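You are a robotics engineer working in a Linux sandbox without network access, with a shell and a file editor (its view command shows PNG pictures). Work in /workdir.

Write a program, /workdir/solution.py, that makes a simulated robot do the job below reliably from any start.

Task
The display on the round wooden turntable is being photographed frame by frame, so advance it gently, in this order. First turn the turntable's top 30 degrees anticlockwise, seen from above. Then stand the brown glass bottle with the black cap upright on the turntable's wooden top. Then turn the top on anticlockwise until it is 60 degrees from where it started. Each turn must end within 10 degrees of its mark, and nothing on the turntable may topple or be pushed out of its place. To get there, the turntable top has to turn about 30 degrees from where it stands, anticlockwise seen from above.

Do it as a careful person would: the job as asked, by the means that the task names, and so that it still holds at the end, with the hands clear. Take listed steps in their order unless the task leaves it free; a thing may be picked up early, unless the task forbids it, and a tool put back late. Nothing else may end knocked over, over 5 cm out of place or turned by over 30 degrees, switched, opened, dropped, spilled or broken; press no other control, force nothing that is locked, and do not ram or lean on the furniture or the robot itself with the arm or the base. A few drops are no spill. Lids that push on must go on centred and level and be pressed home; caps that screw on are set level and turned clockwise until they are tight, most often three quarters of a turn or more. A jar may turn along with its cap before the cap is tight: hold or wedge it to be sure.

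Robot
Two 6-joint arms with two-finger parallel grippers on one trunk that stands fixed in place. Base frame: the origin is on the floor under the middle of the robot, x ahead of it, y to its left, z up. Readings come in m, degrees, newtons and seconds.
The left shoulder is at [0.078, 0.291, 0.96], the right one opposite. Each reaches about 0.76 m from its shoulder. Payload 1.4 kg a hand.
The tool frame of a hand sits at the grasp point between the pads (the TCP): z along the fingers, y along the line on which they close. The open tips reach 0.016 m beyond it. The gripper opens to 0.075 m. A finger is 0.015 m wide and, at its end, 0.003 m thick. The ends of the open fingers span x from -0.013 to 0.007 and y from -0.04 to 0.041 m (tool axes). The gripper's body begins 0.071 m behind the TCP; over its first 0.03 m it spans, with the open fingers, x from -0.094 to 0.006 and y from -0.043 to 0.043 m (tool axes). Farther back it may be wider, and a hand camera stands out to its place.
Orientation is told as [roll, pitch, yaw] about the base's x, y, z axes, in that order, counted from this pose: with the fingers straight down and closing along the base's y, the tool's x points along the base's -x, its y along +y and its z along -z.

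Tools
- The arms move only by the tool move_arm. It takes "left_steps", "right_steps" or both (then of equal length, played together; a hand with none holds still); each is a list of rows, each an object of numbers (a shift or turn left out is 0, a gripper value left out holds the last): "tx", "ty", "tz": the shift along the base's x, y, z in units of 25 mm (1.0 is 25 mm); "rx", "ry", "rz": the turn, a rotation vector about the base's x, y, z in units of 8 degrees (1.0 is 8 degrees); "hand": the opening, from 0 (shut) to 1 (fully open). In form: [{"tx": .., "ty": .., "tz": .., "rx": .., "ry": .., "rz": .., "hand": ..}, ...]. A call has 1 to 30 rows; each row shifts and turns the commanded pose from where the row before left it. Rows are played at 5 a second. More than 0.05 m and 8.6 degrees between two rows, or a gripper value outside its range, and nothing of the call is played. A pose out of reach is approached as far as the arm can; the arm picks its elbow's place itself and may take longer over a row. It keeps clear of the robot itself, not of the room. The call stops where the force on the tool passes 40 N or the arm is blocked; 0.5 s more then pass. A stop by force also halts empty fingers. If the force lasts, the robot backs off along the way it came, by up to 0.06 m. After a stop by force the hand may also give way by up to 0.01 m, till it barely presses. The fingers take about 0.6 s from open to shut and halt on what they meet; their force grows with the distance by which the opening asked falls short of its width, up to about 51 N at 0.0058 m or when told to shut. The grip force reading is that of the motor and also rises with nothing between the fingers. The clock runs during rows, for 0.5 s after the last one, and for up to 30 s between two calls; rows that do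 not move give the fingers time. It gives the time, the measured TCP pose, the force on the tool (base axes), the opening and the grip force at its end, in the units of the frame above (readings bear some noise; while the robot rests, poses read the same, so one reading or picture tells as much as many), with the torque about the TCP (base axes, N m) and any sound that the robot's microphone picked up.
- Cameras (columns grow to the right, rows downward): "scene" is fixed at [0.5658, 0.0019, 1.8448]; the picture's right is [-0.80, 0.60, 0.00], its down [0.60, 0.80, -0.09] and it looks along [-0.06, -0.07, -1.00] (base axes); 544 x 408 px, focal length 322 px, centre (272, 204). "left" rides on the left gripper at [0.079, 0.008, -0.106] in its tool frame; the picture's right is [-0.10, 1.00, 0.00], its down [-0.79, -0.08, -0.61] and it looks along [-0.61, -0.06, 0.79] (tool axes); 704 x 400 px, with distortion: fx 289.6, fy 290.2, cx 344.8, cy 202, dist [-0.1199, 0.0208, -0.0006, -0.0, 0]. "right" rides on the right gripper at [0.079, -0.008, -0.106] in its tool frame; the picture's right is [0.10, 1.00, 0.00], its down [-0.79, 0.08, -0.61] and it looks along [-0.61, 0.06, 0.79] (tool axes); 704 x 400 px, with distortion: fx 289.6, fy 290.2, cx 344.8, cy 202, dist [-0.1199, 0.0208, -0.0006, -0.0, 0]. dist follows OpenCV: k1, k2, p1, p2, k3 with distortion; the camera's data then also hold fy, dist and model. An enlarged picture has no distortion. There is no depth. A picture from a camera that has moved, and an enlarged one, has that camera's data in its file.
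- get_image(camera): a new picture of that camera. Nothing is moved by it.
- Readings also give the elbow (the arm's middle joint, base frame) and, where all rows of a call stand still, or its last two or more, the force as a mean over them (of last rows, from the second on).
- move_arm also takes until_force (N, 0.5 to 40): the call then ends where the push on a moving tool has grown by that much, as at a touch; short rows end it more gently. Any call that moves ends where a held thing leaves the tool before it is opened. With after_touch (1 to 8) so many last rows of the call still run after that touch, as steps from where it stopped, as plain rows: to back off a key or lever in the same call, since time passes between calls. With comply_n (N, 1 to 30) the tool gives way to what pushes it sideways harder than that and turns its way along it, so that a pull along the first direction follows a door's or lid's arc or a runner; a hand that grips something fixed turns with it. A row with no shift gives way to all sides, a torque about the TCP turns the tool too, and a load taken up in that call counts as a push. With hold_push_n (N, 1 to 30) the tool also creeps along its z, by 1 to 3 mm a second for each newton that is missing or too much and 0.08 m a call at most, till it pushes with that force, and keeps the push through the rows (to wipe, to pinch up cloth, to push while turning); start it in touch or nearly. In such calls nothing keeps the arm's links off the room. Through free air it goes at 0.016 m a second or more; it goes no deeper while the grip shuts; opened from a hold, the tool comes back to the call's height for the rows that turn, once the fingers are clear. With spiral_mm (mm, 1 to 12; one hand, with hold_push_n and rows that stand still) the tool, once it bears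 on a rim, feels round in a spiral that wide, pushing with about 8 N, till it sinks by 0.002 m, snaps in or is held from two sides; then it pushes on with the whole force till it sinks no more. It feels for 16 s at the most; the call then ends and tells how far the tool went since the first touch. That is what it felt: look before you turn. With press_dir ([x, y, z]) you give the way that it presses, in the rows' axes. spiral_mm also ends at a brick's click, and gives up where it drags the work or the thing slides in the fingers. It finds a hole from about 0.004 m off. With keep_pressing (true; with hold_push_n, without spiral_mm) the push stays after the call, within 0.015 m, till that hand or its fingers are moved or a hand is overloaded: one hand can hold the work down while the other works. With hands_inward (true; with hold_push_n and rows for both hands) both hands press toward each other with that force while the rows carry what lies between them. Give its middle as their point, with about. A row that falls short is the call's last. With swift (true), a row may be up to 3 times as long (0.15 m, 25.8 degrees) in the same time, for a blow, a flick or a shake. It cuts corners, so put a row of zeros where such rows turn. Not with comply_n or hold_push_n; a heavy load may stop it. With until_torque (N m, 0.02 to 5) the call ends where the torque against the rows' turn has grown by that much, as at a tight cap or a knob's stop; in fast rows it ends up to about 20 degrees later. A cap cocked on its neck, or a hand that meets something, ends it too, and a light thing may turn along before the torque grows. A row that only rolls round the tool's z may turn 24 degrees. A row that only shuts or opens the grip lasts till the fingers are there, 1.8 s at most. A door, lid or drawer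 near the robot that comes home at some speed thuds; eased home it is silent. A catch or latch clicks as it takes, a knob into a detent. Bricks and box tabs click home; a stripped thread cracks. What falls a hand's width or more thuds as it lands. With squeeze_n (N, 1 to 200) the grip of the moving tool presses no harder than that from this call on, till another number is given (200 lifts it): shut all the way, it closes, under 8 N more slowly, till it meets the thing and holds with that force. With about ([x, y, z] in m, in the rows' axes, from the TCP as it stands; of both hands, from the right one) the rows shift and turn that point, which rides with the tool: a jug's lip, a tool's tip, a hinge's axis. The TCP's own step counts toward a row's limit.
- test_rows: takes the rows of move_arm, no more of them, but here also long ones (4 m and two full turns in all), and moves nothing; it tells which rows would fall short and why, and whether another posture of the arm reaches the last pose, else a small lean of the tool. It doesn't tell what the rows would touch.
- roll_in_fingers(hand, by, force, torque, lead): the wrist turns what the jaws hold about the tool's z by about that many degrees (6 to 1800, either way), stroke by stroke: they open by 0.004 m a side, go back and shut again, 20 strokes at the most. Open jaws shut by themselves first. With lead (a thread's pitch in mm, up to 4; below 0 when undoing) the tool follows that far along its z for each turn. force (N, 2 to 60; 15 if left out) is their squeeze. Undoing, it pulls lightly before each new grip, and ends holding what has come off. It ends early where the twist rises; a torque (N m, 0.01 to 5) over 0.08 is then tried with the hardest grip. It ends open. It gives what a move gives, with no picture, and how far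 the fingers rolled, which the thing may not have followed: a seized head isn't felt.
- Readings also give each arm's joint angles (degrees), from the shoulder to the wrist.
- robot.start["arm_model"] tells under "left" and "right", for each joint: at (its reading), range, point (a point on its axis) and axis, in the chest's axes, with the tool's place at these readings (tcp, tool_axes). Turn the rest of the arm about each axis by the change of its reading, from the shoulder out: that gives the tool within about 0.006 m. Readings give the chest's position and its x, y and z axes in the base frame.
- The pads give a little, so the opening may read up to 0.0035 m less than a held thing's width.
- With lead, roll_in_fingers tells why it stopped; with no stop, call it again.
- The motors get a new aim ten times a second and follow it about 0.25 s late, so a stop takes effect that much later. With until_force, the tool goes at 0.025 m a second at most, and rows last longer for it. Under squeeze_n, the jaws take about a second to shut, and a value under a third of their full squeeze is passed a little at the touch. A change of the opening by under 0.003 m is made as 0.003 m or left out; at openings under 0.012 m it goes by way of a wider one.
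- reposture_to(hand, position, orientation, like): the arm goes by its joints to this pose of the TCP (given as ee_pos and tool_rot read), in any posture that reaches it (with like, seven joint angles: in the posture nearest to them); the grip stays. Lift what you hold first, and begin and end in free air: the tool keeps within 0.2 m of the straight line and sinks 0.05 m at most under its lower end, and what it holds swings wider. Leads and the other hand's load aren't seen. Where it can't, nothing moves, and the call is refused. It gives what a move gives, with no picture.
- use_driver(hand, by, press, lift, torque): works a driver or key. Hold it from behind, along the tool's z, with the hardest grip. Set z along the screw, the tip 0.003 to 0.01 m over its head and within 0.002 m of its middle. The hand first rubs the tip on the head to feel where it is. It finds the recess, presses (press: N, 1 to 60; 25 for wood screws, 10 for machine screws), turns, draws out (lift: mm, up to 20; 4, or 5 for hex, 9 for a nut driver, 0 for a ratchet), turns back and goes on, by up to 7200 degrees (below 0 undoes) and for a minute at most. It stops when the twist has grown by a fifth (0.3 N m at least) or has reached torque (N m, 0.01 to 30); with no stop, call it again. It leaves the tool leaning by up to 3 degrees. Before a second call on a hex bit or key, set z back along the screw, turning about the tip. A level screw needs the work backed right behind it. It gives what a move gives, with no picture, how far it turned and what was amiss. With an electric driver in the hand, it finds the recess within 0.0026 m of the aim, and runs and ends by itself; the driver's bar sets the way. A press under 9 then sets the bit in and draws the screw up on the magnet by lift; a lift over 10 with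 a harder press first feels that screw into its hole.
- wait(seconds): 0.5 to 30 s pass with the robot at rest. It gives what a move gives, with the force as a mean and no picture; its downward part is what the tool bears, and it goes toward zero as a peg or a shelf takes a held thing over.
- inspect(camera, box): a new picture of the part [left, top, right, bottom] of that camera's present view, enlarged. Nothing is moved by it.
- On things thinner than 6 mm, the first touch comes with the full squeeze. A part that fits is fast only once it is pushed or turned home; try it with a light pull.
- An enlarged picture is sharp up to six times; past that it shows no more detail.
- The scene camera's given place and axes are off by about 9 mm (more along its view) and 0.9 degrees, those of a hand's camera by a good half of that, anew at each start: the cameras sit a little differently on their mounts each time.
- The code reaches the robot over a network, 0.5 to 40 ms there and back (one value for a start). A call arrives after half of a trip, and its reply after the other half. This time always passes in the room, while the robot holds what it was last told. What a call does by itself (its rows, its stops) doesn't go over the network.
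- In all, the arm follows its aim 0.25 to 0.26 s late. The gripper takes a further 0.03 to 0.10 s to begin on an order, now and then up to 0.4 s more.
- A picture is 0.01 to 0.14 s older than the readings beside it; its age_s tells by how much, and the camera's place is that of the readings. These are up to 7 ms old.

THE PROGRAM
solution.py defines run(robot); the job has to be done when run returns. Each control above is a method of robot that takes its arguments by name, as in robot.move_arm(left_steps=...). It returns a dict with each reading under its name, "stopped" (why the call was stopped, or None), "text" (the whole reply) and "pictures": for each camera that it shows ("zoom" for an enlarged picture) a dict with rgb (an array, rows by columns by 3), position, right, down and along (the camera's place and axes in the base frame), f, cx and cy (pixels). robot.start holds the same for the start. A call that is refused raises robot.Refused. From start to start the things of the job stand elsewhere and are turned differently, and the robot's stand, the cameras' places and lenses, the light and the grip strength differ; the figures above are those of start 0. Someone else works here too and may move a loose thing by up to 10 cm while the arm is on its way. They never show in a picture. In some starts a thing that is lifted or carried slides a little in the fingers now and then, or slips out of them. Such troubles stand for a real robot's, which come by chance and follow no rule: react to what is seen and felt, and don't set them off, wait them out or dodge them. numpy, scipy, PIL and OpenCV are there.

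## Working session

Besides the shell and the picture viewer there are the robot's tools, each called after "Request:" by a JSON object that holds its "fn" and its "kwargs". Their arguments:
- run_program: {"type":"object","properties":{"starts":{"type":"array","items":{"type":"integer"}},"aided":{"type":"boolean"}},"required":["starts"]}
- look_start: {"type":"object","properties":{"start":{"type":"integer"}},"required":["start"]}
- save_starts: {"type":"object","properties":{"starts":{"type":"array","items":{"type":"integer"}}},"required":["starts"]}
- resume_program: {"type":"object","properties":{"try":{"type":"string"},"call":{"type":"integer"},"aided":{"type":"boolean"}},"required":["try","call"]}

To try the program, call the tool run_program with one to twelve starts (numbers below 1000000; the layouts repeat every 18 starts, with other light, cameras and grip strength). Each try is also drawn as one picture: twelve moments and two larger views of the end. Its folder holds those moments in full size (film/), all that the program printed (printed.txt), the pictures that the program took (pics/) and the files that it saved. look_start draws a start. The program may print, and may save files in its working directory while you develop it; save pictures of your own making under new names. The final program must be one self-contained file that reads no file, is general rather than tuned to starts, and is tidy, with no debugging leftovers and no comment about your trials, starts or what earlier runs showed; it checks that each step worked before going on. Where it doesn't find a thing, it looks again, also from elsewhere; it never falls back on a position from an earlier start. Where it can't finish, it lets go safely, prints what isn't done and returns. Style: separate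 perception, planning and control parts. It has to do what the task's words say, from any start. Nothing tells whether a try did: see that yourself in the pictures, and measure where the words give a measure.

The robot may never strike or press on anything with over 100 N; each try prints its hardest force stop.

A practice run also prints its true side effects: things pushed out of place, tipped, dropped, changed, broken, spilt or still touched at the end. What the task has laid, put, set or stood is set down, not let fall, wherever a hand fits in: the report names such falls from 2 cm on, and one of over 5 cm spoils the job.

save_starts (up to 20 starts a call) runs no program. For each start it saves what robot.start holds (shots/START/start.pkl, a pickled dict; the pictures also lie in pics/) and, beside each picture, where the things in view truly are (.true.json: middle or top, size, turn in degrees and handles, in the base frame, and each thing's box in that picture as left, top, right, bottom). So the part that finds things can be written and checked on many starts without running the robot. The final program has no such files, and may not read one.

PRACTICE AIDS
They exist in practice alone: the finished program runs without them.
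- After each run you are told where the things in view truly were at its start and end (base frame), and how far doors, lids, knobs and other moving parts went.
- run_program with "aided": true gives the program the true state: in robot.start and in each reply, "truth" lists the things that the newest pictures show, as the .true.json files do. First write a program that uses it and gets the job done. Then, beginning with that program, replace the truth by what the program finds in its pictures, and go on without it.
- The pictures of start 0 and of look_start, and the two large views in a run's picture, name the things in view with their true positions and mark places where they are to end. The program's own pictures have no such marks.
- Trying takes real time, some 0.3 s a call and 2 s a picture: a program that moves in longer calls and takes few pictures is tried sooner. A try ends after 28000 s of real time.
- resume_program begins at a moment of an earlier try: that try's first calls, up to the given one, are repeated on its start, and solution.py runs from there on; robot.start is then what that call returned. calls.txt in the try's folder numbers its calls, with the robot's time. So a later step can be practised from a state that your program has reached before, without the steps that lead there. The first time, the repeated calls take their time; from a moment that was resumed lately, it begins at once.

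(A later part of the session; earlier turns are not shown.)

```bash
cd /workdir; ls; ls dev; wc -l dev/p_*.py; cat dev/build.sh; cat dev/p_head.py dev/p_plan.py
```

```text
__pycache__
dev
dev_bak1
pics
runs
shots
solution.py
start0
tab.py
tab2.py
base.py
build.sh
cam.py
kin.py
lib.py
m.py
p_aid.py
p_ctl.py
p_dbg.py
p_gap.py
p_head.py
p_job.py
p_job0.py
p_plan.py
p_res.py
p_see.py
p_see2.py
res.sh
show.py
t1.py
t10.py
t11.py
t12.py
t13.py
t14.py
t15.py
t16.py
t17.py
t18.py
t19.py
t2.py
t20.py
t21.py
t22.py
t23.py
t24.py
t3.py
t4.py
t5.py
t6.py
t7.py
t8.py
t9.py
v.py
   14 dev/p_aid.py
  141 dev/p_ctl.py
   63 dev/p_dbg.py
   22 dev/p_gap.py
   66 dev/p_head.py
  206 dev/p_job.py
   73 dev/p_job0.py
  337 dev/p_plan.py
   14 dev/p_res.py
  161 dev/p_see.py
  211 dev/p_see2.py
 1308 total
#!/bin/sh
cd /workdir/dev
cat p_head.py p_see.py p_gap.py p_see2.py p_plan.py p_ctl.py p_job.py > ../solution.py
[ "$1" = dbg ] && cat p_dbg.py >> ../solution.py
python3 -m py_compile ../solution.py; wc -l ../solution.py
"""Advance a turntable by 30 degrees, stand a bottle on it, and advance it to 60 degrees."""
from contextlib import suppress
from copy import copy
from dataclasses import dataclass, field, replace

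import cv2
import numpy as np
from scipy import ndimage
from scipy.spatial.transform import Rotation

# The job (degrees).
FIRST_MARK, SECOND_MARK = 30.0, 60.0
MARK_AIM, MARK_LIMIT = 4.5, 8.5
MOST_ATTEMPTS = 18

# Sizes of the things (m). A profile lists (radius, height over the foot) of a round body.
TABLE_Z = 0.740
TOP_Z = 0.776
DISC_RADIUS = 0.190
DISPLAY_HEIGHT = 0.096
STAND_TIERS = ((0.093, 0.055), (0.072, 0.145), (0.045, 0.215))
BOTTLE_RADIUS, BOTTLE_HEIGHT = 0.0235, 0.104

UP = np.array([0.0, 0.0, 1.0])
FINGERS_DOWN = np.diag([-1.0, 1.0, -1.0])


class Trouble(Exception):
    """A step that could not be done."""


def level(degrees):
    """Level unit vector(s) at the given bearing."""
    a = np.radians(degrees)
    return np.stack([np.cos(a), np.sin(a), np.zeros_like(a)], axis=-1)


def bearing(v):
    return np.degrees(np.arctan2(v[..., 1], v[..., 0]))


def flat_norm(v):
    return np.hypot(v[..., 0], v[..., 1])


def wrap(degrees):
    return (degrees + 180.0) % 360.0 - 180.0


def spin(v, degrees):
    """Vector(s) turned about the vertical."""
    c, s = np.cos(np.radians(degrees)), np.sin(np.radians(degrees))
    x, y = c * v[..., 0] - s * v[..., 1], s * v[..., 0] + c * v[..., 1]
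    return np.stack([x, y, v[..., 2] + np.zeros_like(x)], axis=-1)


def tool_axes(heading, tilt):
    """Tool axes, as columns, with the fingers raised by tilt from straight down toward heading."""
    heading, tilt = np.broadcast_arrays(heading, tilt)
    turn = Rotation.from_euler("ZY", np.stack([heading, -tilt], -1).reshape(-1, 2), degrees=True)
    return (turn.as_matrix() @ FINGERS_DOWN).reshape(heading.shape + (3, 3))


def axes_from_reading(roll_pitch_yaw):
    return Rotation.from_euler("xyz", roll_pitch_yaw, degrees=True).as_matrix() @ FINGERS_DOWN


# ======================================================================================
# Planning
# ======================================================================================

PRESS_RADIUS = 0.169      # where the fingertips bear on the top
SPOT_RADIUS = 0.150       # where the bottle is stood
TIP_DROP = 0.017          # height of the TCP over a surface that the tips touch
GRIP_HEIGHT = 0.052       # height of the TCP over the bottle's foot
PAD_MIDDLE = np.array([-0.003, 0.0, -0.008])    # tool frame: the bottle's axis is to pass through here
APPROACH = 0.115          # length of the straight way in to a grasp
GATE_RADIUS = 0.240       # where the bottle rises from the table's height to the top's
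CARRY_GAP = 0.019         # air under the carried bottle
OPEN_WIDTH = 0.075
PARK_REACH, PARK_Z, PARK_TILT, PARK_BEARING = 0.22, 1.03, 15.0, 60.0
TRAVEL_Z, TRAVEL_REACH = 0.98, 0.52
BENCH = (0.170, 0.450, 0.845)   # the robot's own bench: front x, half width, top z


class ArmModel:
    """Kinematics of one arm, built from the robot's own description of it."""

    JOINTS = [0, 1, 3, 4, 5, 6]
    MARGIN = np.array([[5, 5], [5, 5], [38, 4], [3, 3], [8, 8], [8, 8]], float)
    STIFFNESS = np.array([80.0, 80.0, 80.0, 10.0, 10.0, 10.0])    # N m / rad
    SEED = np.array([0.0, 30.0, 90.0, 35.0, 90.0, 0.0])

    def __init__(self, start, side):
        model = start["arm_model"][side]
        chest, origin = np.array(start["chest axes"]).T, np.array(start["chest position"])
        self.at = np.array(model["at"])[self.JOINTS]
        self.limits = np.array(model["range"])[self.JOINTS] + self.MARGIN * [1, -1]
        self.points = np.array(model["point"])[self.JOINTS] @ chest.T + origin
        self.directions = np.array(model["axis"])[self.JOINTS] @ chest.T
        self.directions /= np.linalg.norm(self.directions, axis=1, keepdims=True)
        self.tcp = chest @ model["tcp"] + origin
        self.axes = axes_from_reading(start[side + "_tool_rot"])
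        self.base = self.points[0] * [1, 1, 0]

    def forward(self, angles):
        turn, shift = np.tile(np.eye(3), (len(angles), 1, 1)), np.zeros((len(angles), 3))
        points, directions = [], []
        for point, direction, change in zip(self.points, self.directions, np.radians(angles - self.at).T):
            points.append(turn @ point + shift)
            directions.append(turn @ direction)
            turn = turn @ Rotation.from_rotvec(change[:, None] * direction).as_matrix()
            shift = points[-1] - turn @ point
        return turn @ self.tcp + shift, turn @ self.axes, np.stack(points, 1), np.stack(directions, 1)

    def give(self, reading, force):
        """Shift and turn by which the aim must lead the soft arm for the tool to exert this force."""
        tcp, _, points, directions = self.forward(np.array(reading)[None, self.JOINTS])
        levers = np.cross(directions[0], tcp - points[0])
        bends = levers @ force / self.STIFFNESS
        return bends @ levers, Rotation.from_rotvec(bends @ directions[0]).as_matrix()

    def solve(self, places, axes):
        """Joint angles for each pose, and whether the pose is well within reach."""
        angles = np.tile(self.SEED, (len(places), 1))
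        angles[:, 0] = np.sign(self.directions[0, 2]) * bearing(places - self.base)
        for _ in range(22):
            tcp, now, points, directions = self.forward(angles)
            twist = 0.5 * np.cross(now, axes, axis=1).sum(2)
            error = np.concatenate([places - tcp, 0.2 * twist], axis=1)
            jacobian = np.concatenate([np.cross(directions, tcp[:, None] - points), 0.2 * directions], axis=2)
            normal = jacobian @ jacobian.transpose(0, 2, 1) + 2e-4 * np.eye(6)
            step = np.degrees(np.linalg.solve(normal, jacobian @ error[..., None])[..., 0])
            step /= np.maximum(1.0, np.abs(step).max(1, keepdims=True) / 25.0)
            angles = np.clip(angles + step, self.limits[:, 0], self.limits[:, 1])
        facing = (now * axes).sum((1, 2)) > 2.9
        return angles, facing & (np.linalg.norm(error, axis=1) < 0.0015)

    def strain(self, places, axes):
        """Cost of each pose: infinite out of reach, and rising as the arm straightens or twists."""
        cost = np.full(len(places), np.inf)
        near = np.flatnonzero(flat_norm(places - self.base) < 0.74)
        if len(near):
            angles, reached = self.solve(places[near], axes[near])
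            effort = 7.0 * np.exp((40 - angles[:, 2]) / 11) + ((angles[:, 4] - 90) / 50) ** 2
            cost[near[reached]] = (effort + (angles[:, 5] / 110) ** 2)[reached]
        return cost


def hand_shape(width):
    """Balls (x, y, z, radius in the tool frame) that outline the fingers, and the rest of the hand."""
    sections = [(0.016, -0.013, 0.003), (0.002, -0.021, 0.007), (-0.013, -0.030, 0.012),
                (-0.025, -0.042, 0.017), (-0.035, -0.056, 0.021), (-0.047, -0.094, 0.027),
                (-0.065, -0.094, 0.031)]
    fingers = [(x, sign * (width / 2 + y), z, 0.0)
               for z, back, thickness in sections for x in np.linspace(back, 0.007, 2 if z > -0.02 else 4)
               for y in (0.0, thickness) for sign in (-1, 1)]
    body = [(x, y, -0.086, 0.015) for x in (-0.080, -0.044, -0.008) for y in (-0.030, 0.0, 0.030)]
    wrist = [(-0.044, 0.0, z, 0.034) for z in (-0.12, -0.16, -0.20)] + [(-0.105, 0.0, -0.166, 0.042)]
    camera = [(0.079, 0.0, -0.106, 0.024), (0.055, 0.0, -0.112, 0.012), (0.025, 0.0, -0.118, 0.012)]
    return np.array(fingers), np.array(body + wrist + camera)


def column_gap(across, over):
    """Distance to an upright column, from the gaps to its side and to its top."""
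    return np.where((across > 0) & (over > 0), np.hypot(across, over), np.maximum(across, over))


@dataclass
class World:
    """What stands where. The bottle and the maps are told from the middle of the turntable's top."""

    centre: np.ndarray
    turned: float                # degrees since the start
    display: GapMap              # distance to the things that stand on the top
    clutter: GapMap              # distance to the work places around the turntable
    bottle: np.ndarray = None    # its foot

    def bottle_rides(self):
        return self.bottle is not None and flat_norm(self.bottle) < DISC_RADIUS

    def clearance(self, places, axes, width, turned=0.0, with_bottle=True):
        """Least gap between the hand and all solid things, and its depth in the work places."""
        fingers, rest = hand_shape(width)
        balls = np.vstack([fingers, rest])
        points = places[:, None] + balls[:, :3] @ axes.transpose(0, 2, 1)
        local = points - self.centre
        riding = spin(local, -turned)
        out, height = flat_norm(local), local[..., 2]
        gaps = [column_gap(self.display.at(riding), height - DISPLAY_HEIGHT)]
        gaps += [column_gap(out - radius, height - top) for radius, top in STAND_TIERS]
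        if with_bottle and self.bottle is not None:
            offset = (riding if self.bottle_rides() else local) - self.bottle
            gaps.append(column_gap(flat_norm(offset) - BOTTLE_RADIUS, offset[..., 2] - BOTTLE_HEIGHT))
        beside_bench = np.maximum(points[..., 0] - BENCH[0], np.abs(points[..., 1]) - BENCH[1])
        gaps.append(column_gap(beside_bench, points[..., 2] - BENCH[2]) + 0.012)
        below = np.minimum(column_gap(out - DISC_RADIUS, height), height + TOP_Z - TABLE_Z)
        below[:, :len(fingers)] = np.inf
        gap = (np.min(gaps + [below], axis=0) - balls[:, 3]).min(1)
        trespass = np.clip(-column_gap(self.clutter.at(local), height - 0.11) + balls[:, 3], 0, None).max(1)
        return gap, trespass

    def risk(self, *pose, **how):
        """Cost of each pose: infinite at a touch, and falling as the gaps grow."""
        gap, trespass = self.clearance(*pose, **how)
        return np.where(gap > 0.006, 12.0 * np.exp(-gap / 0.012), np.inf) + trespass / 0.03


@dataclass
class Stroke:
    """A drag of the fingertips along the top's edge."""

    side: str
    start: float
    sweep: float
    heading: float
    tilt: float
    cost: float

    def view(self, centre, share):
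        """The pose over this share of the drag, from which the hand camera sees the top."""
        place = viewing_place(press_place(centre, self.start + share * self.sweep), self.heading)
        return place, tool_axes(self.heading, self.tilt)

    def key_poses(self, world):
        presses = [(press_place(world.centre, self.start + share * self.sweep) - 0.02 * UP,
                    tool_axes(self.heading, self.tilt)) for share in (0.0, 0.5, 1.0)]
        return [self.view(world.centre, 0.5), self.view(world.centre, 0.0), *presses, self.view(world.centre, 1.0)]

    def resembles(self, other):
        return isinstance(other, Stroke) and other.side == self.side and abs(wrap(other.start - self.start)) < 12


@dataclass
class Transfer:
    """A grasp of the bottle and the way to stand it on the top."""

    side: str
    tilt: float
    grasp_heading: float
    place_heading: float
    spot: np.ndarray
    cost: float

    def way_to_gate(self, centre, grasp, height):
        """Poses round the turntable at this height, from over the grasp to the rim beside the spot."""
        first = np.array([bearing(grasp - centre), flat_norm(grasp - centre), self.grasp_heading])
        change = np.array([wrap(bearing(self.spot) - first[0]), GATE_RADIUS - first[1],
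                           wrap(self.place_heading - self.grasp_heading)])
        return [(centre * [1, 1, 0] + reach * level(angle) + height * UP, tool_axes(heading, self.tilt))
                for angle, reach, heading in first + np.linspace(0, 1, 5)[:, None] * change]

    def key_poses(self, world):
        """The way of the transfer, with some play round the grasp for what the hand's camera will correct."""
        axes, last_axes = tool_axes(self.grasp_heading, self.tilt), tool_axes(self.place_heading, self.tilt)
        grasp = grasp_place(world.centre + world.bottle, axes)
        play = [(grasp + 0.022 * level(angle) - 0.012 * UP, axes) for angle in (0.0, 90.0, 180.0, 270.0)]
        return [(grasp - APPROACH * axes[:, 2], axes), *play,
                *self.way_to_gate(world.centre, grasp, grasp[2] + CARRY_GAP),
                (grasp_place(world.centre + 0.9 * self.spot, last_axes) - 0.015 * UP, last_axes)]

    def resembles(self, other):
        return (isinstance(other, Transfer) and (other.side, other.tilt) == (self.side, self.tilt)
                and abs(wrap(other.grasp_heading - self.grasp_heading)) < 20)


def swing(base, start, goal):
    """Poses that carry a hand round its shoulder from one pose to another."""
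    def polar(place, axes):
        azimuth, heading = bearing(place - base), bearing(axes[:, 1]) - 90.0
        tilt = np.degrees(np.arcsin(axes[:, 2] @ level(heading)))
        return np.array([azimuth, flat_norm(place - base), place[2], wrap(heading - azimuth), tilt])

    first, last = polar(*start), polar(*goal)
    count = int(np.ceil(max((np.abs(last - first) / [6.5, 0.03, 0.03, 6.5, 6.5]).max(), 1)))
    return [(base + reach * level(azimuth) + z * UP, tool_axes(azimuth + slew, tilt))
            for azimuth, reach, z, slew, tilt in np.linspace(first, last, count + 1)[1:]]


def tucked(base, azimuth):
    return base + PARK_REACH * level(azimuth) + PARK_Z * UP, tool_axes(azimuth, PARK_TILT)


def overhead_of(base, place, axes):
    """A pose above all that stands on the table, as near to this one as the arm reaches there."""
    out = place - base
    return base + min(flat_norm(out), TRAVEL_REACH) * level(bearing(out)) + max(TRAVEL_Z, place[2]) * UP, axes


def way_to(base, parked, goal):
    """Poses from the parked hand round to the goal's bearing, out, and down to the goal."""
    turned = tucked(base, bearing(goal[0] - base))
    return swing(base, parked, turned) + swing(base, turned, overhead_of(base, *goal)) + [goal]


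def way_home(base, start, azimuth):
    """Poses up, in, and round to the parking place at this bearing."""
    risen, drawn_in = overhead_of(base, *start), tucked(base, bearing(start[0] - base))
    return [risen] + swing(base, risen, drawn_in) + swing(base, drawn_in, tucked(base, azimuth))


def lookouts(base, centre):
    """High poses from which a hand's camera overlooks the table round the turntable."""
    azimuths = bearing(centre - base) + np.array([0.0, -25.0, 25.0])
    return [(base + 0.28 * level(azimuth) + PARK_Z * UP, tool_axes(azimuth, tilt))
            for azimuth, tilt in zip(azimuths, (35.0, 20.0, 20.0))]


def combinations(*choices):
    return [a.ravel() for a in np.meshgrid(*choices, indexing="ij")]


def press_place(centre, angle):
    return centre + PRESS_RADIUS * level(angle) + TIP_DROP * UP


def viewing_place(place, heading):
    """A place behind and over another, from which the hand camera sees it well."""
    return place - 0.10 * level(heading) + 0.105 * UP


def grasp_place(foot, axes):
    return foot + GRIP_HEIGHT * UP - (axes @ PAD_MIDDLE) * [1, 1, 0]


def strokes_of(world, side, arm, sweep):
    """All ways in which one arm can turn the top by sweep degrees with one drag."""
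    start, tilt, slew = combinations(np.arange(0.0, 360, 5), [20.0, 25, 30, 35], [-40.0, -20, -10, 0, 10, 20, 40])
    middle = press_place(world.centre, start + sweep / 2)
    heading = bearing(middle - arm.base) + slew
    axes = tool_axes(heading, tilt)
    worst = np.where(flat_norm(middle - arm.base) < 0.66, 0.0, np.inf)
    for turned in (0.0, sweep, sweep / 2):
        keep = np.isfinite(worst)
        place = press_place(world.centre, start[keep] + turned)
        view = viewing_place(place, heading[keep])
        risks = [world.risk(place + share * (view - place), axes[keep], 0.0, turned) for share in (0.0, 0.3, 1.0)]
        worst[keep] = np.maximum(worst[keep], np.max(risks, axis=0) + arm.strain(place, axes[keep]))
    cost = worst + ((tilt - 32) / 25) ** 2 + (wrap(heading - bearing(world.centre - middle)) / 80) ** 2
    return [Stroke(side, start[i], sweep, heading[i], tilt[i], cost[i]) for i in np.flatnonzero(np.isfinite(cost))]


def plan_strokes(world, arms, turn):
    """Drags that make the whole of a turn and, at a higher cost, those that make half of it."""
    shares = (1.0, 0.5) if abs(turn) > 20 else (1.0,)
    return [replace(stroke, cost=stroke.cost + 5.0 * (1 - share)) for share in shares
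            for side, arm in arms.items() for stroke in strokes_of(world, side, arm, share * turn)]


def free_spots(world):
    """Places on the top with room for the bottle, and the room that each leaves."""
    spots = SPOT_RADIUS * level(np.arange(0.0, 360, 3))
    room = world.display.at(spots) - BOTTLE_RADIUS
    return spots[room > 0.012], room[room > 0.012]


def plan_places(world, arm, tilt):
    """Cost, spot and heading of the best way to stand a bottle that is held at this tilt."""
    spots, room = free_spots(world)
    index, slew = combinations(np.arange(len(spots)), np.arange(-90.0, 91, 15))
    foot = world.centre + spots[index]
    heading = bearing(foot - arm.base) + slew
    axes = tool_axes(heading, tilt)
    place = grasp_place(foot, axes)
    cost = 25.0 * np.exp(-room[index] / 0.012) + arm.strain(place, axes)
    cost += (wrap(heading - bearing(-spots[index])) / 70) ** 2 + flat_norm(spots[index] - world.bottle) / 0.06
    keep = np.isfinite(cost)
    if not keep.any():
        return np.inf, None, None
    place, axes, outward = place[keep], axes[keep], level(bearing(spots[index[keep]]))
    ways = [place, place - 0.05 * axes[:, :, 2], place + 0.05 * outward + CARRY_GAP * UP,
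            place + (GATE_RADIUS - SPOT_RADIUS) * outward + (CARRY_GAP + TABLE_Z - TOP_Z) * UP]
    cost[keep] += np.max([world.risk(way, axes, OPEN_WIDTH, with_bottle=False) for way in ways], axis=0)
    best = cost.argmin()
    return cost[best], spots[index[best]], heading[best]


def plan_transfers(world, arms):
    """Ways to take the standing bottle and stand it on the top."""
    transfers = []
    foot = world.centre + world.bottle
    for side, arm in arms.items():
        for tilt in (0.0, 10.0, 20.0, 30.0, 38.0, 45.0):
            heading = bearing(foot - arm.base) + np.arange(-105.0, 106, 15)
            axes = tool_axes(heading, tilt)
            place = grasp_place(foot, axes)
            ways = [place, place - APPROACH * axes[:, :, 2]]
            cost = np.max([arm.strain(way, axes) + world.risk(way, axes, OPEN_WIDTH, with_bottle=False)
                           for way in ways], axis=0)
            if not np.isfinite(cost).any():
                continue
            place_cost, spot, place_heading = plan_places(world, arm, tilt)
            if np.isfinite(place_cost):
                cost += place_cost + (wrap(heading - place_heading) / 90) ** 2
                transfers += [Transfer(side, tilt, heading[i], place_heading, spot, cost[i])
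                              for i in np.flatnonzero(np.isfinite(cost))]
    return transfers


def righting_tilt(first_hold, hold):
    """The change of the hand's tilt that stands a bottle upright after it has swivelled between the pads."""
    first, now = (np.degrees(np.arctan2(body.axes[0, 2], -body.axes[2, 2])) for body in (first_hold, hold))
    return first - now if abs(first - now) > 5.0 else 0.0
```

```bash
cd /workdir; cat dev/p_ctl.py dev/p_job.py
```

```text
# ======================================================================================
# Control
# ======================================================================================

ROW_SHIFT, ROW_TURN, ROWS_PER_CALL, ROWS_PER_SECOND = 0.025, 8.0, 30, 5
FAST, SLOW, CREEP = 0.16, 0.06, 0.025    # m/s
DRAG_FORCE, SET_FORCE = 7.0, 3.0         # N


class Hand:
    """One arm. It keeps the pose it was told (its aim) beside the pose it reads; a pose is (place, axes)."""

    def __init__(self, robot, side):
        self.robot, self.side = robot, side
        self.model = ArmModel(robot.start, side)
        self.reading = robot.start
        self.aim, self.aim_axes = self.place, self.axes
        self.aim_known = True

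    @property
    def place(self):
        return np.array(self.reading[self.side + "_ee_pos"])

    @property
    def axes(self):
        return axes_from_reading(self.reading[self.side + "_tool_rot"])

    @property
    def width(self):
        return self.reading[self.side + "_gripper_width"]

    @property
    def joints(self):
        return self.reading[self.side + "_joint angles"]

    def grips_something(self):
        return 0.012 < self.width < OPEN_WIDTH - 0.012

    def fingers(self):
        return self.place + hand_shape(self.width)[0][:, :3] @ self.axes.T

    def look(self):
        self.reading = {**self.reading, **self.robot.get_image(camera=self.side)}
        return View(self.reading["pictures"][self.side])

    def rows(self, poses, step, turn_step):
        rows, place, axes = [], self.aim, self.aim_axes
        for next_place, next_axes in poses:
            shift = next_place - place
            turn = Rotation.from_matrix(next_axes @ axes.T).as_rotvec(degrees=True)
            count = int(np.ceil(max(np.linalg.norm(shift) / step, np.linalg.norm(turn) / turn_step, 1e-6)))
            values = np.r_[shift / ROW_SHIFT, turn / ROW_TURN] / count
            rows += [dict(zip(("tx", "ty", "tz", "rx", "ry", "rz"), values.tolist())) for _ in range(count)]
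            place, axes = next_place, next_axes
        return rows

    def reaches(self, poses):
        """Whether the robot finds that it can go to the first of these poses and on through the others."""
        way = way_to(self.model.base, (self.aim, self.aim_axes), poses[0])[-2::-4][::-1]
        rows = self.rows(way + poses, np.inf, np.inf)
        return "fall short" not in self.robot.test_rows(**{self.side + "_steps": rows})["text"]

    def play(self, rows, strict=True):
        for first in range(0, len(rows), ROWS_PER_CALL):
            self.reading = self.robot.move_arm(**{self.side + "_steps": rows[first:first + ROWS_PER_CALL]})
            fell_short = "out of reach" in self.reading["text"]
            self.aim_known = self.aim_known and not fell_short
            if self.reading["stopped"] or (strict and fell_short):
                self.aim, self.aim_axes = self.place, self.axes
                raise Trouble(f"the {self.side} arm was stopped: {self.reading['stopped'] or 'out of reach'}")

    def follow(self, poses, speed, opening=None, strict=True):
        rows = self.rows(poses, speed / ROWS_PER_SECOND, 7.0)
        if opening is not None:
            rows[0]["hand"] = opening
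        self.aim, self.aim_axes = poses[-1]
        self.play(rows, strict)

    def shift(self, by, speed, strict=True):
        self.follow([(self.aim + by, self.aim_axes)], speed, strict=strict)

    def settle(self, target, weights=(1.0, 1.0, 1.0)):
        """Move the aim until the soft arm rests at the target."""
        for _ in range(4):
            miss = (target - self.place) * weights
            if np.linalg.norm(miss) < 0.0025:
                return
            if np.linalg.norm((self.aim + miss - self.place) * weights) > 0.06:
                raise Trouble(f"the {self.side} hand is held back")
            self.shift(miss, CREEP)

    def go(self, target, weights=(1.0, 1.0, 1.0)):
        self.shift((target - self.place) * weights, SLOW)
        self.settle(target, weights)

    def travel(self, goal, opening):
        self.follow(way_to(self.model.base, (self.aim, self.aim_axes), goal), FAST, opening)

    def park(self, outward):
        """Draw the hand in and swing it aside, out of the fixed camera's view of the work."""
        way = way_home(self.model.base, (self.aim, self.aim_axes), outward * np.sign(self.model.base[1]))
        if np.linalg.norm(way[-1][0] - self.aim) > 0.002:
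            self.follow(way, FAST, strict=False)
        if not self.aim_known:
            orientation = Rotation.from_matrix(self.aim_axes @ FINGERS_DOWN).as_euler("xyz", degrees=True)
            self.reading = self.robot.reposture_to(hand=self.side, position=self.aim.tolist(),
                                                   orientation=orientation.tolist(), like=list(self.joints))
            self.aim_known = True

    def leaning(self, place, axes, force):
        """The aim that makes the hand, resting at this pose, push straight down with this force."""
        shift, turn = self.model.give(self.joints, -force * UP)
        return place + shift, turn @ axes

    def bear_down(self, target, axes, force, depth=0.022):
        """Sink onto what is expected to bear the hand at the target. Tells whether something did."""
        self.shift((target[2] - 0.005 - self.aim[2]) * UP, CREEP, strict=False)
        if self.place[2] > target[2] + 0.003:
            self.shift(max(target[2] - self.place[2], -0.012) * UP, CREEP, strict=False)
        while self.place[2] > target[2] - depth:
            height = self.place[2]
            self.follow([self.leaning(np.r_[target[:2], height], axes, force)], CREEP, strict=False)
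            if height - self.place[2] < 0.002:
                return True
        return False

    def relax(self, axes):
        self.follow([(self.place, axes)], CREEP, strict=False)

    def shut(self):
        self.play([{"hand": 0.0}, {}])

    def open(self):
        openings = np.linspace(self.width / OPEN_WIDTH, 1.0, 5)
        self.play([{"hand": opening} for opening in openings.tolist()], strict=False)

    def back_off(self):
        if self.place[2] < TRAVEL_Z - 0.06:
            self.follow([(self.place - 0.07 * self.axes[:, 2] + 0.025 * UP, self.aim_axes)], SLOW, strict=False)


class Job:
    """The steps of the job. Each one is checked from above, and tried again where it hasn't worked."""

    def __init__(self, robot):
        self.hands = {side: Hand(robot, side) for side in ("left", "right")}
        self.arms = {side: hand.model for side, hand in self.hands.items()}
        self.overhead = Overhead(robot)
        self.world = None
        self.failures = []

    def work(self):
        self.survey()
        for _ in range(MOST_ATTEMPTS):
            if self.world.bottle is None:
                raise Trouble("the bottle can't be found standing")
            if self.turn_left():
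                self.turn(self.turn_left())
            elif not self.world.bottle_rides():
                self.attempt(self.transfer, plan_transfers(self.world, self.arms))
        if self.steps_left():
            raise Trouble("too many attempts came to nothing")

    def turn_left(self):
        """Degrees to the mark that is due, or zero once the top is near enough to it."""
        turn = (SECOND_MARK if self.world.bottle_rides() else FIRST_MARK) - self.world.turned
        return turn if abs(turn) > min(MARK_AIM + len(self.failures), MARK_LIMIT) else 0.0

    def steps_left(self):
        steps = [f"turning the top to {FIRST_MARK:.0f} degrees", "standing the bottle on the top",
                 f"turning the top to {SECOND_MARK:.0f} degrees"]
        return steps[2 * self.world.bottle_rides() + (not self.turn_left()):] if self.world else steps

    def survey(self):
        """Take stock with the hands out of the way; where something is missing, look again from elsewhere."""
        world = None
        for outward in (PARK_BEARING, 85.0, 25.0):
            for hand in self.hands.values():
                hand.park(outward)
            world = self.overhead.survey() or world
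            if world and world.bottle is not None:
                break
        if world is None:
            raise Trouble("the turntable's top can't be made out")
        self.world = world
        if world.bottle is None:
            world.bottle = self.search_bottle()

    def search_bottle(self):
        for hand in self.hands.values():
            hand.park(PARK_BEARING)
        for hand in self.hands.values():
            for pose in lookouts(hand.model.base, self.world.centre):
                hand.travel(pose, opening=0.0)
                foot = bottle_from_afar(hand.look(), hand.place, self.world.centre, [hand.fingers()])
                if foot is not None:
                    break
            hand.park(PARK_BEARING)
            if foot is not None:
                return foot
        return None

    def attempt(self, step, plans):
        """Carry out the best plan within reach, clear away whatever came of it, and take stock. Gives the plan."""
        plans = sorted(plans, key=lambda plan: plan.cost + 1.5 * sum(map(plan.resembles, self.failures)))
        plan = next((plan for plan in plans[:60] if self.hands[plan.side].reaches(plan.key_poses(self.world))), None)
        if plan is None:
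            raise Trouble("there is no free way within reach")
        try:
            step(self.hands[plan.side], plan)
        except Trouble as trouble:
            print("This step is begun anew:", trouble)
            self.failures.append(plan)
            self.let_go(self.hands[plan.side])
        self.survey()
        return plan

    def let_go(self, hand):
        """Set down whatever the fingers still have hold of, and draw back."""
        for _ in range(3):
            with suppress(Trouble):
                if hand.grips_something():
                    self.set_down_here(hand)
                hand.back_off()
                return

    def set_down_here(self, hand):
        axes, out = hand.aim_axes, hand.place - self.world.centre
        if abs(flat_norm(out) - DISC_RADIUS - 0.005) < 0.027:
            hand.shift((GATE_RADIUS - flat_norm(out)) * level(bearing(out)), SLOW, strict=False)
        hand.bear_down(hand.place, axes, SET_FORCE, depth=hand.place[2] - TABLE_Z - 0.025)
        hand.relax(axes)
        hand.open()

    def locate_disc(self, hand, view, hold=None):
        """The top's middle and the levelling by the hand's camera; if need be, from a little higher up."""
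        for last in (False, True):
            hidden = [hand.fingers()]
            if hold is not None:
                hidden.append(hold.carried_by(hand.place, hand.axes).wrapping(BOTTLE_RADIUS, BOTTLE_HEIGHT))
            found = disc_from_hand(view, hand.place, self.world.centre, hidden)
            if found is not None:
                return found
            if not last:
                hand.shift(0.025 * UP, SLOW)
                view = hand.look()
        raise Trouble("the hand's camera doesn't find the top")

    def turn(self, degrees):
        before = self.world.turned
        stroke = self.attempt(self.drag, plan_strokes(self.world, self.arms, degrees))
        if (self.world.turned - before) / stroke.sweep < 0.5 and stroke not in self.failures:
            self.failures.append(stroke)

    def drag(self, hand, stroke):
        """Bear on the top's free edge with the shut fingertips and lead it round."""
        hand.travel(stroke.view(self.world.centre, 0.5), opening=0.0)
        centre, _ = self.locate_disc(hand, hand.look())
        axes, first = hand.aim_axes, press_place(centre, stroke.start)
        hand.follow([stroke.view(centre, 0.0), (first + 0.03 * UP, axes)], SLOW)
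        hand.settle(first, weights=(1, 1, 0))
        slipped = sum(isinstance(plan, Stroke) for plan in self.failures)
        if not hand.bear_down(first, axes, DRAG_FORCE + 1.5 * min(slipped, 3)):
            raise Trouble("the fingertips didn't meet the top")
        start = bearing(hand.place - centre)
        shares = 0.5 - 0.5 * np.cos(np.linspace(0, np.pi, 21)[1:])
        hand.follow([(hand.aim + PRESS_RADIUS * (level(start + share * stroke.sweep) - level(start)), hand.aim_axes)
                     for share in shares], FAST, strict=False)
        for _ in range(2):
            short = stroke.sweep - wrap(bearing(hand.place - centre) - start)
            if 1.0 < abs(short) < 12.0:
                hand.shift(np.radians(short) * PRESS_RADIUS * level(start + stroke.sweep + 90), CREEP, strict=False)
        hand.relax(axes)
        hand.follow([hand.leaning(hand.place, axes, -4.0)], CREEP)
        hand.follow([stroke.view(centre, 1.0)], SLOW)

    def transfer(self, hand, plan):
        """Take the bottle, carry it low over the table to the rim beside its spot, and stand it there."""
        hold = self.take_bottle(hand, plan)
        hand.go(hand.place + CARRY_GAP * UP, weights=(0, 0, 1))
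        hand.follow(plan.way_to_gate(self.world.centre, hand.aim, hand.aim[2]), SLOW)
        target = self.bring_over_spot(hand, plan, hold)
        axes = hand.aim_axes
        if not hand.bear_down(target, axes, SET_FORCE):
            raise Trouble("the bottle didn't meet the top")
        hand.relax(axes)
        hand.open()
        hand.back_off()

    def take_bottle(self, hand, plan):
        """Close in on the bottle by the hand's camera and grip it. Gives its pose in the tool frame."""
        hand.travel(plan.key_poses(self.world)[0], opening=1.0)
        axes, bottle = hand.aim_axes, Sighting(self.world.centre + self.world.bottle)
        for doubt, least, back in ((0.02, 0.42, 0.06), (0.008, 0.38, 0.0), (0.006, BOTTLE_SEEN, 0.0)):
            bottle = bottle_from_hand(hand.look(), bottle, doubt, least=least)
            if bottle is None:
                raise Trouble("the bottle isn't where it was")
            hand.go(grasp_place(bottle.point(GRIP_HEIGHT) - GRIP_HEIGHT * UP, axes) - back * axes[:, 2])
        hand.shut()
        return self.held_bottle(hand, hand.look(), bottle.seen_from(hand.place, hand.axes))

    def held_bottle(self, hand, view, last_hold):
        """The bottle's present pose in the tool frame."""
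        if abs(hand.width - 2 * BOTTLE_RADIUS) > 0.006:
            raise Trouble("the bottle's body isn't between the fingers")
        bottle = bottle_from_hand(view, last_hold.carried_by(hand.place, hand.axes), 0.008, lean=5.0)
        if bottle is None:
            raise Trouble("the bottle doesn't sit in the fingers as it did")
        return bottle.seen_from(hand.place, hand.axes)

    def bring_over_spot(self, hand, plan, first_hold):
        """Steer the held bottle over its spot by the hand's camera. Gives the TCP's place with it standing there."""
        hold = first_hold
        for stop_short in (0.010, 0.0, 0.0, 0.0):
            view = hand.look()
            hold = self.held_bottle(hand, view, hold)
            centre, levelling = self.locate_disc(hand, view, hold)
            axes = tool_axes(plan.place_heading, plan.tilt + righting_tilt(first_hold, hold))
            righted = np.trace(axes.T @ hand.aim_axes) > 2.995
            if not righted:
                hand.follow([(hand.aim, axes)], SLOW)
            target = centre + plan.spot - levelling @ hand.axes @ hold.foot
            if righted and flat_norm(target - hand.place) < 0.005:
                break
            if hand.place[2] < target[2] + 0.5 * CARRY_GAP:
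                hand.go(target + CARRY_GAP * UP, weights=(0, 0, 1))
            hand.go(target + stop_short * level(bearing(plan.spot)), weights=(1, 1, 0))
        return target

    def withdraw(self):
        for hand in self.hands.values():
            self.let_go(hand)
            with suppress(Trouble):
                hand.park(PARK_BEARING)


def run(robot):
    job = Job(robot)
    try:
        job.work()
        print(f"Done: the top stands at {job.world.turned:.1f} degrees with the bottle on it.")
    except (Trouble, robot.Refused) as trouble:
        with suppress(robot.Refused):
            job.withdraw()
        print(f"Not done: {'; '.join(job.steps_left())} ({trouble}).")
```

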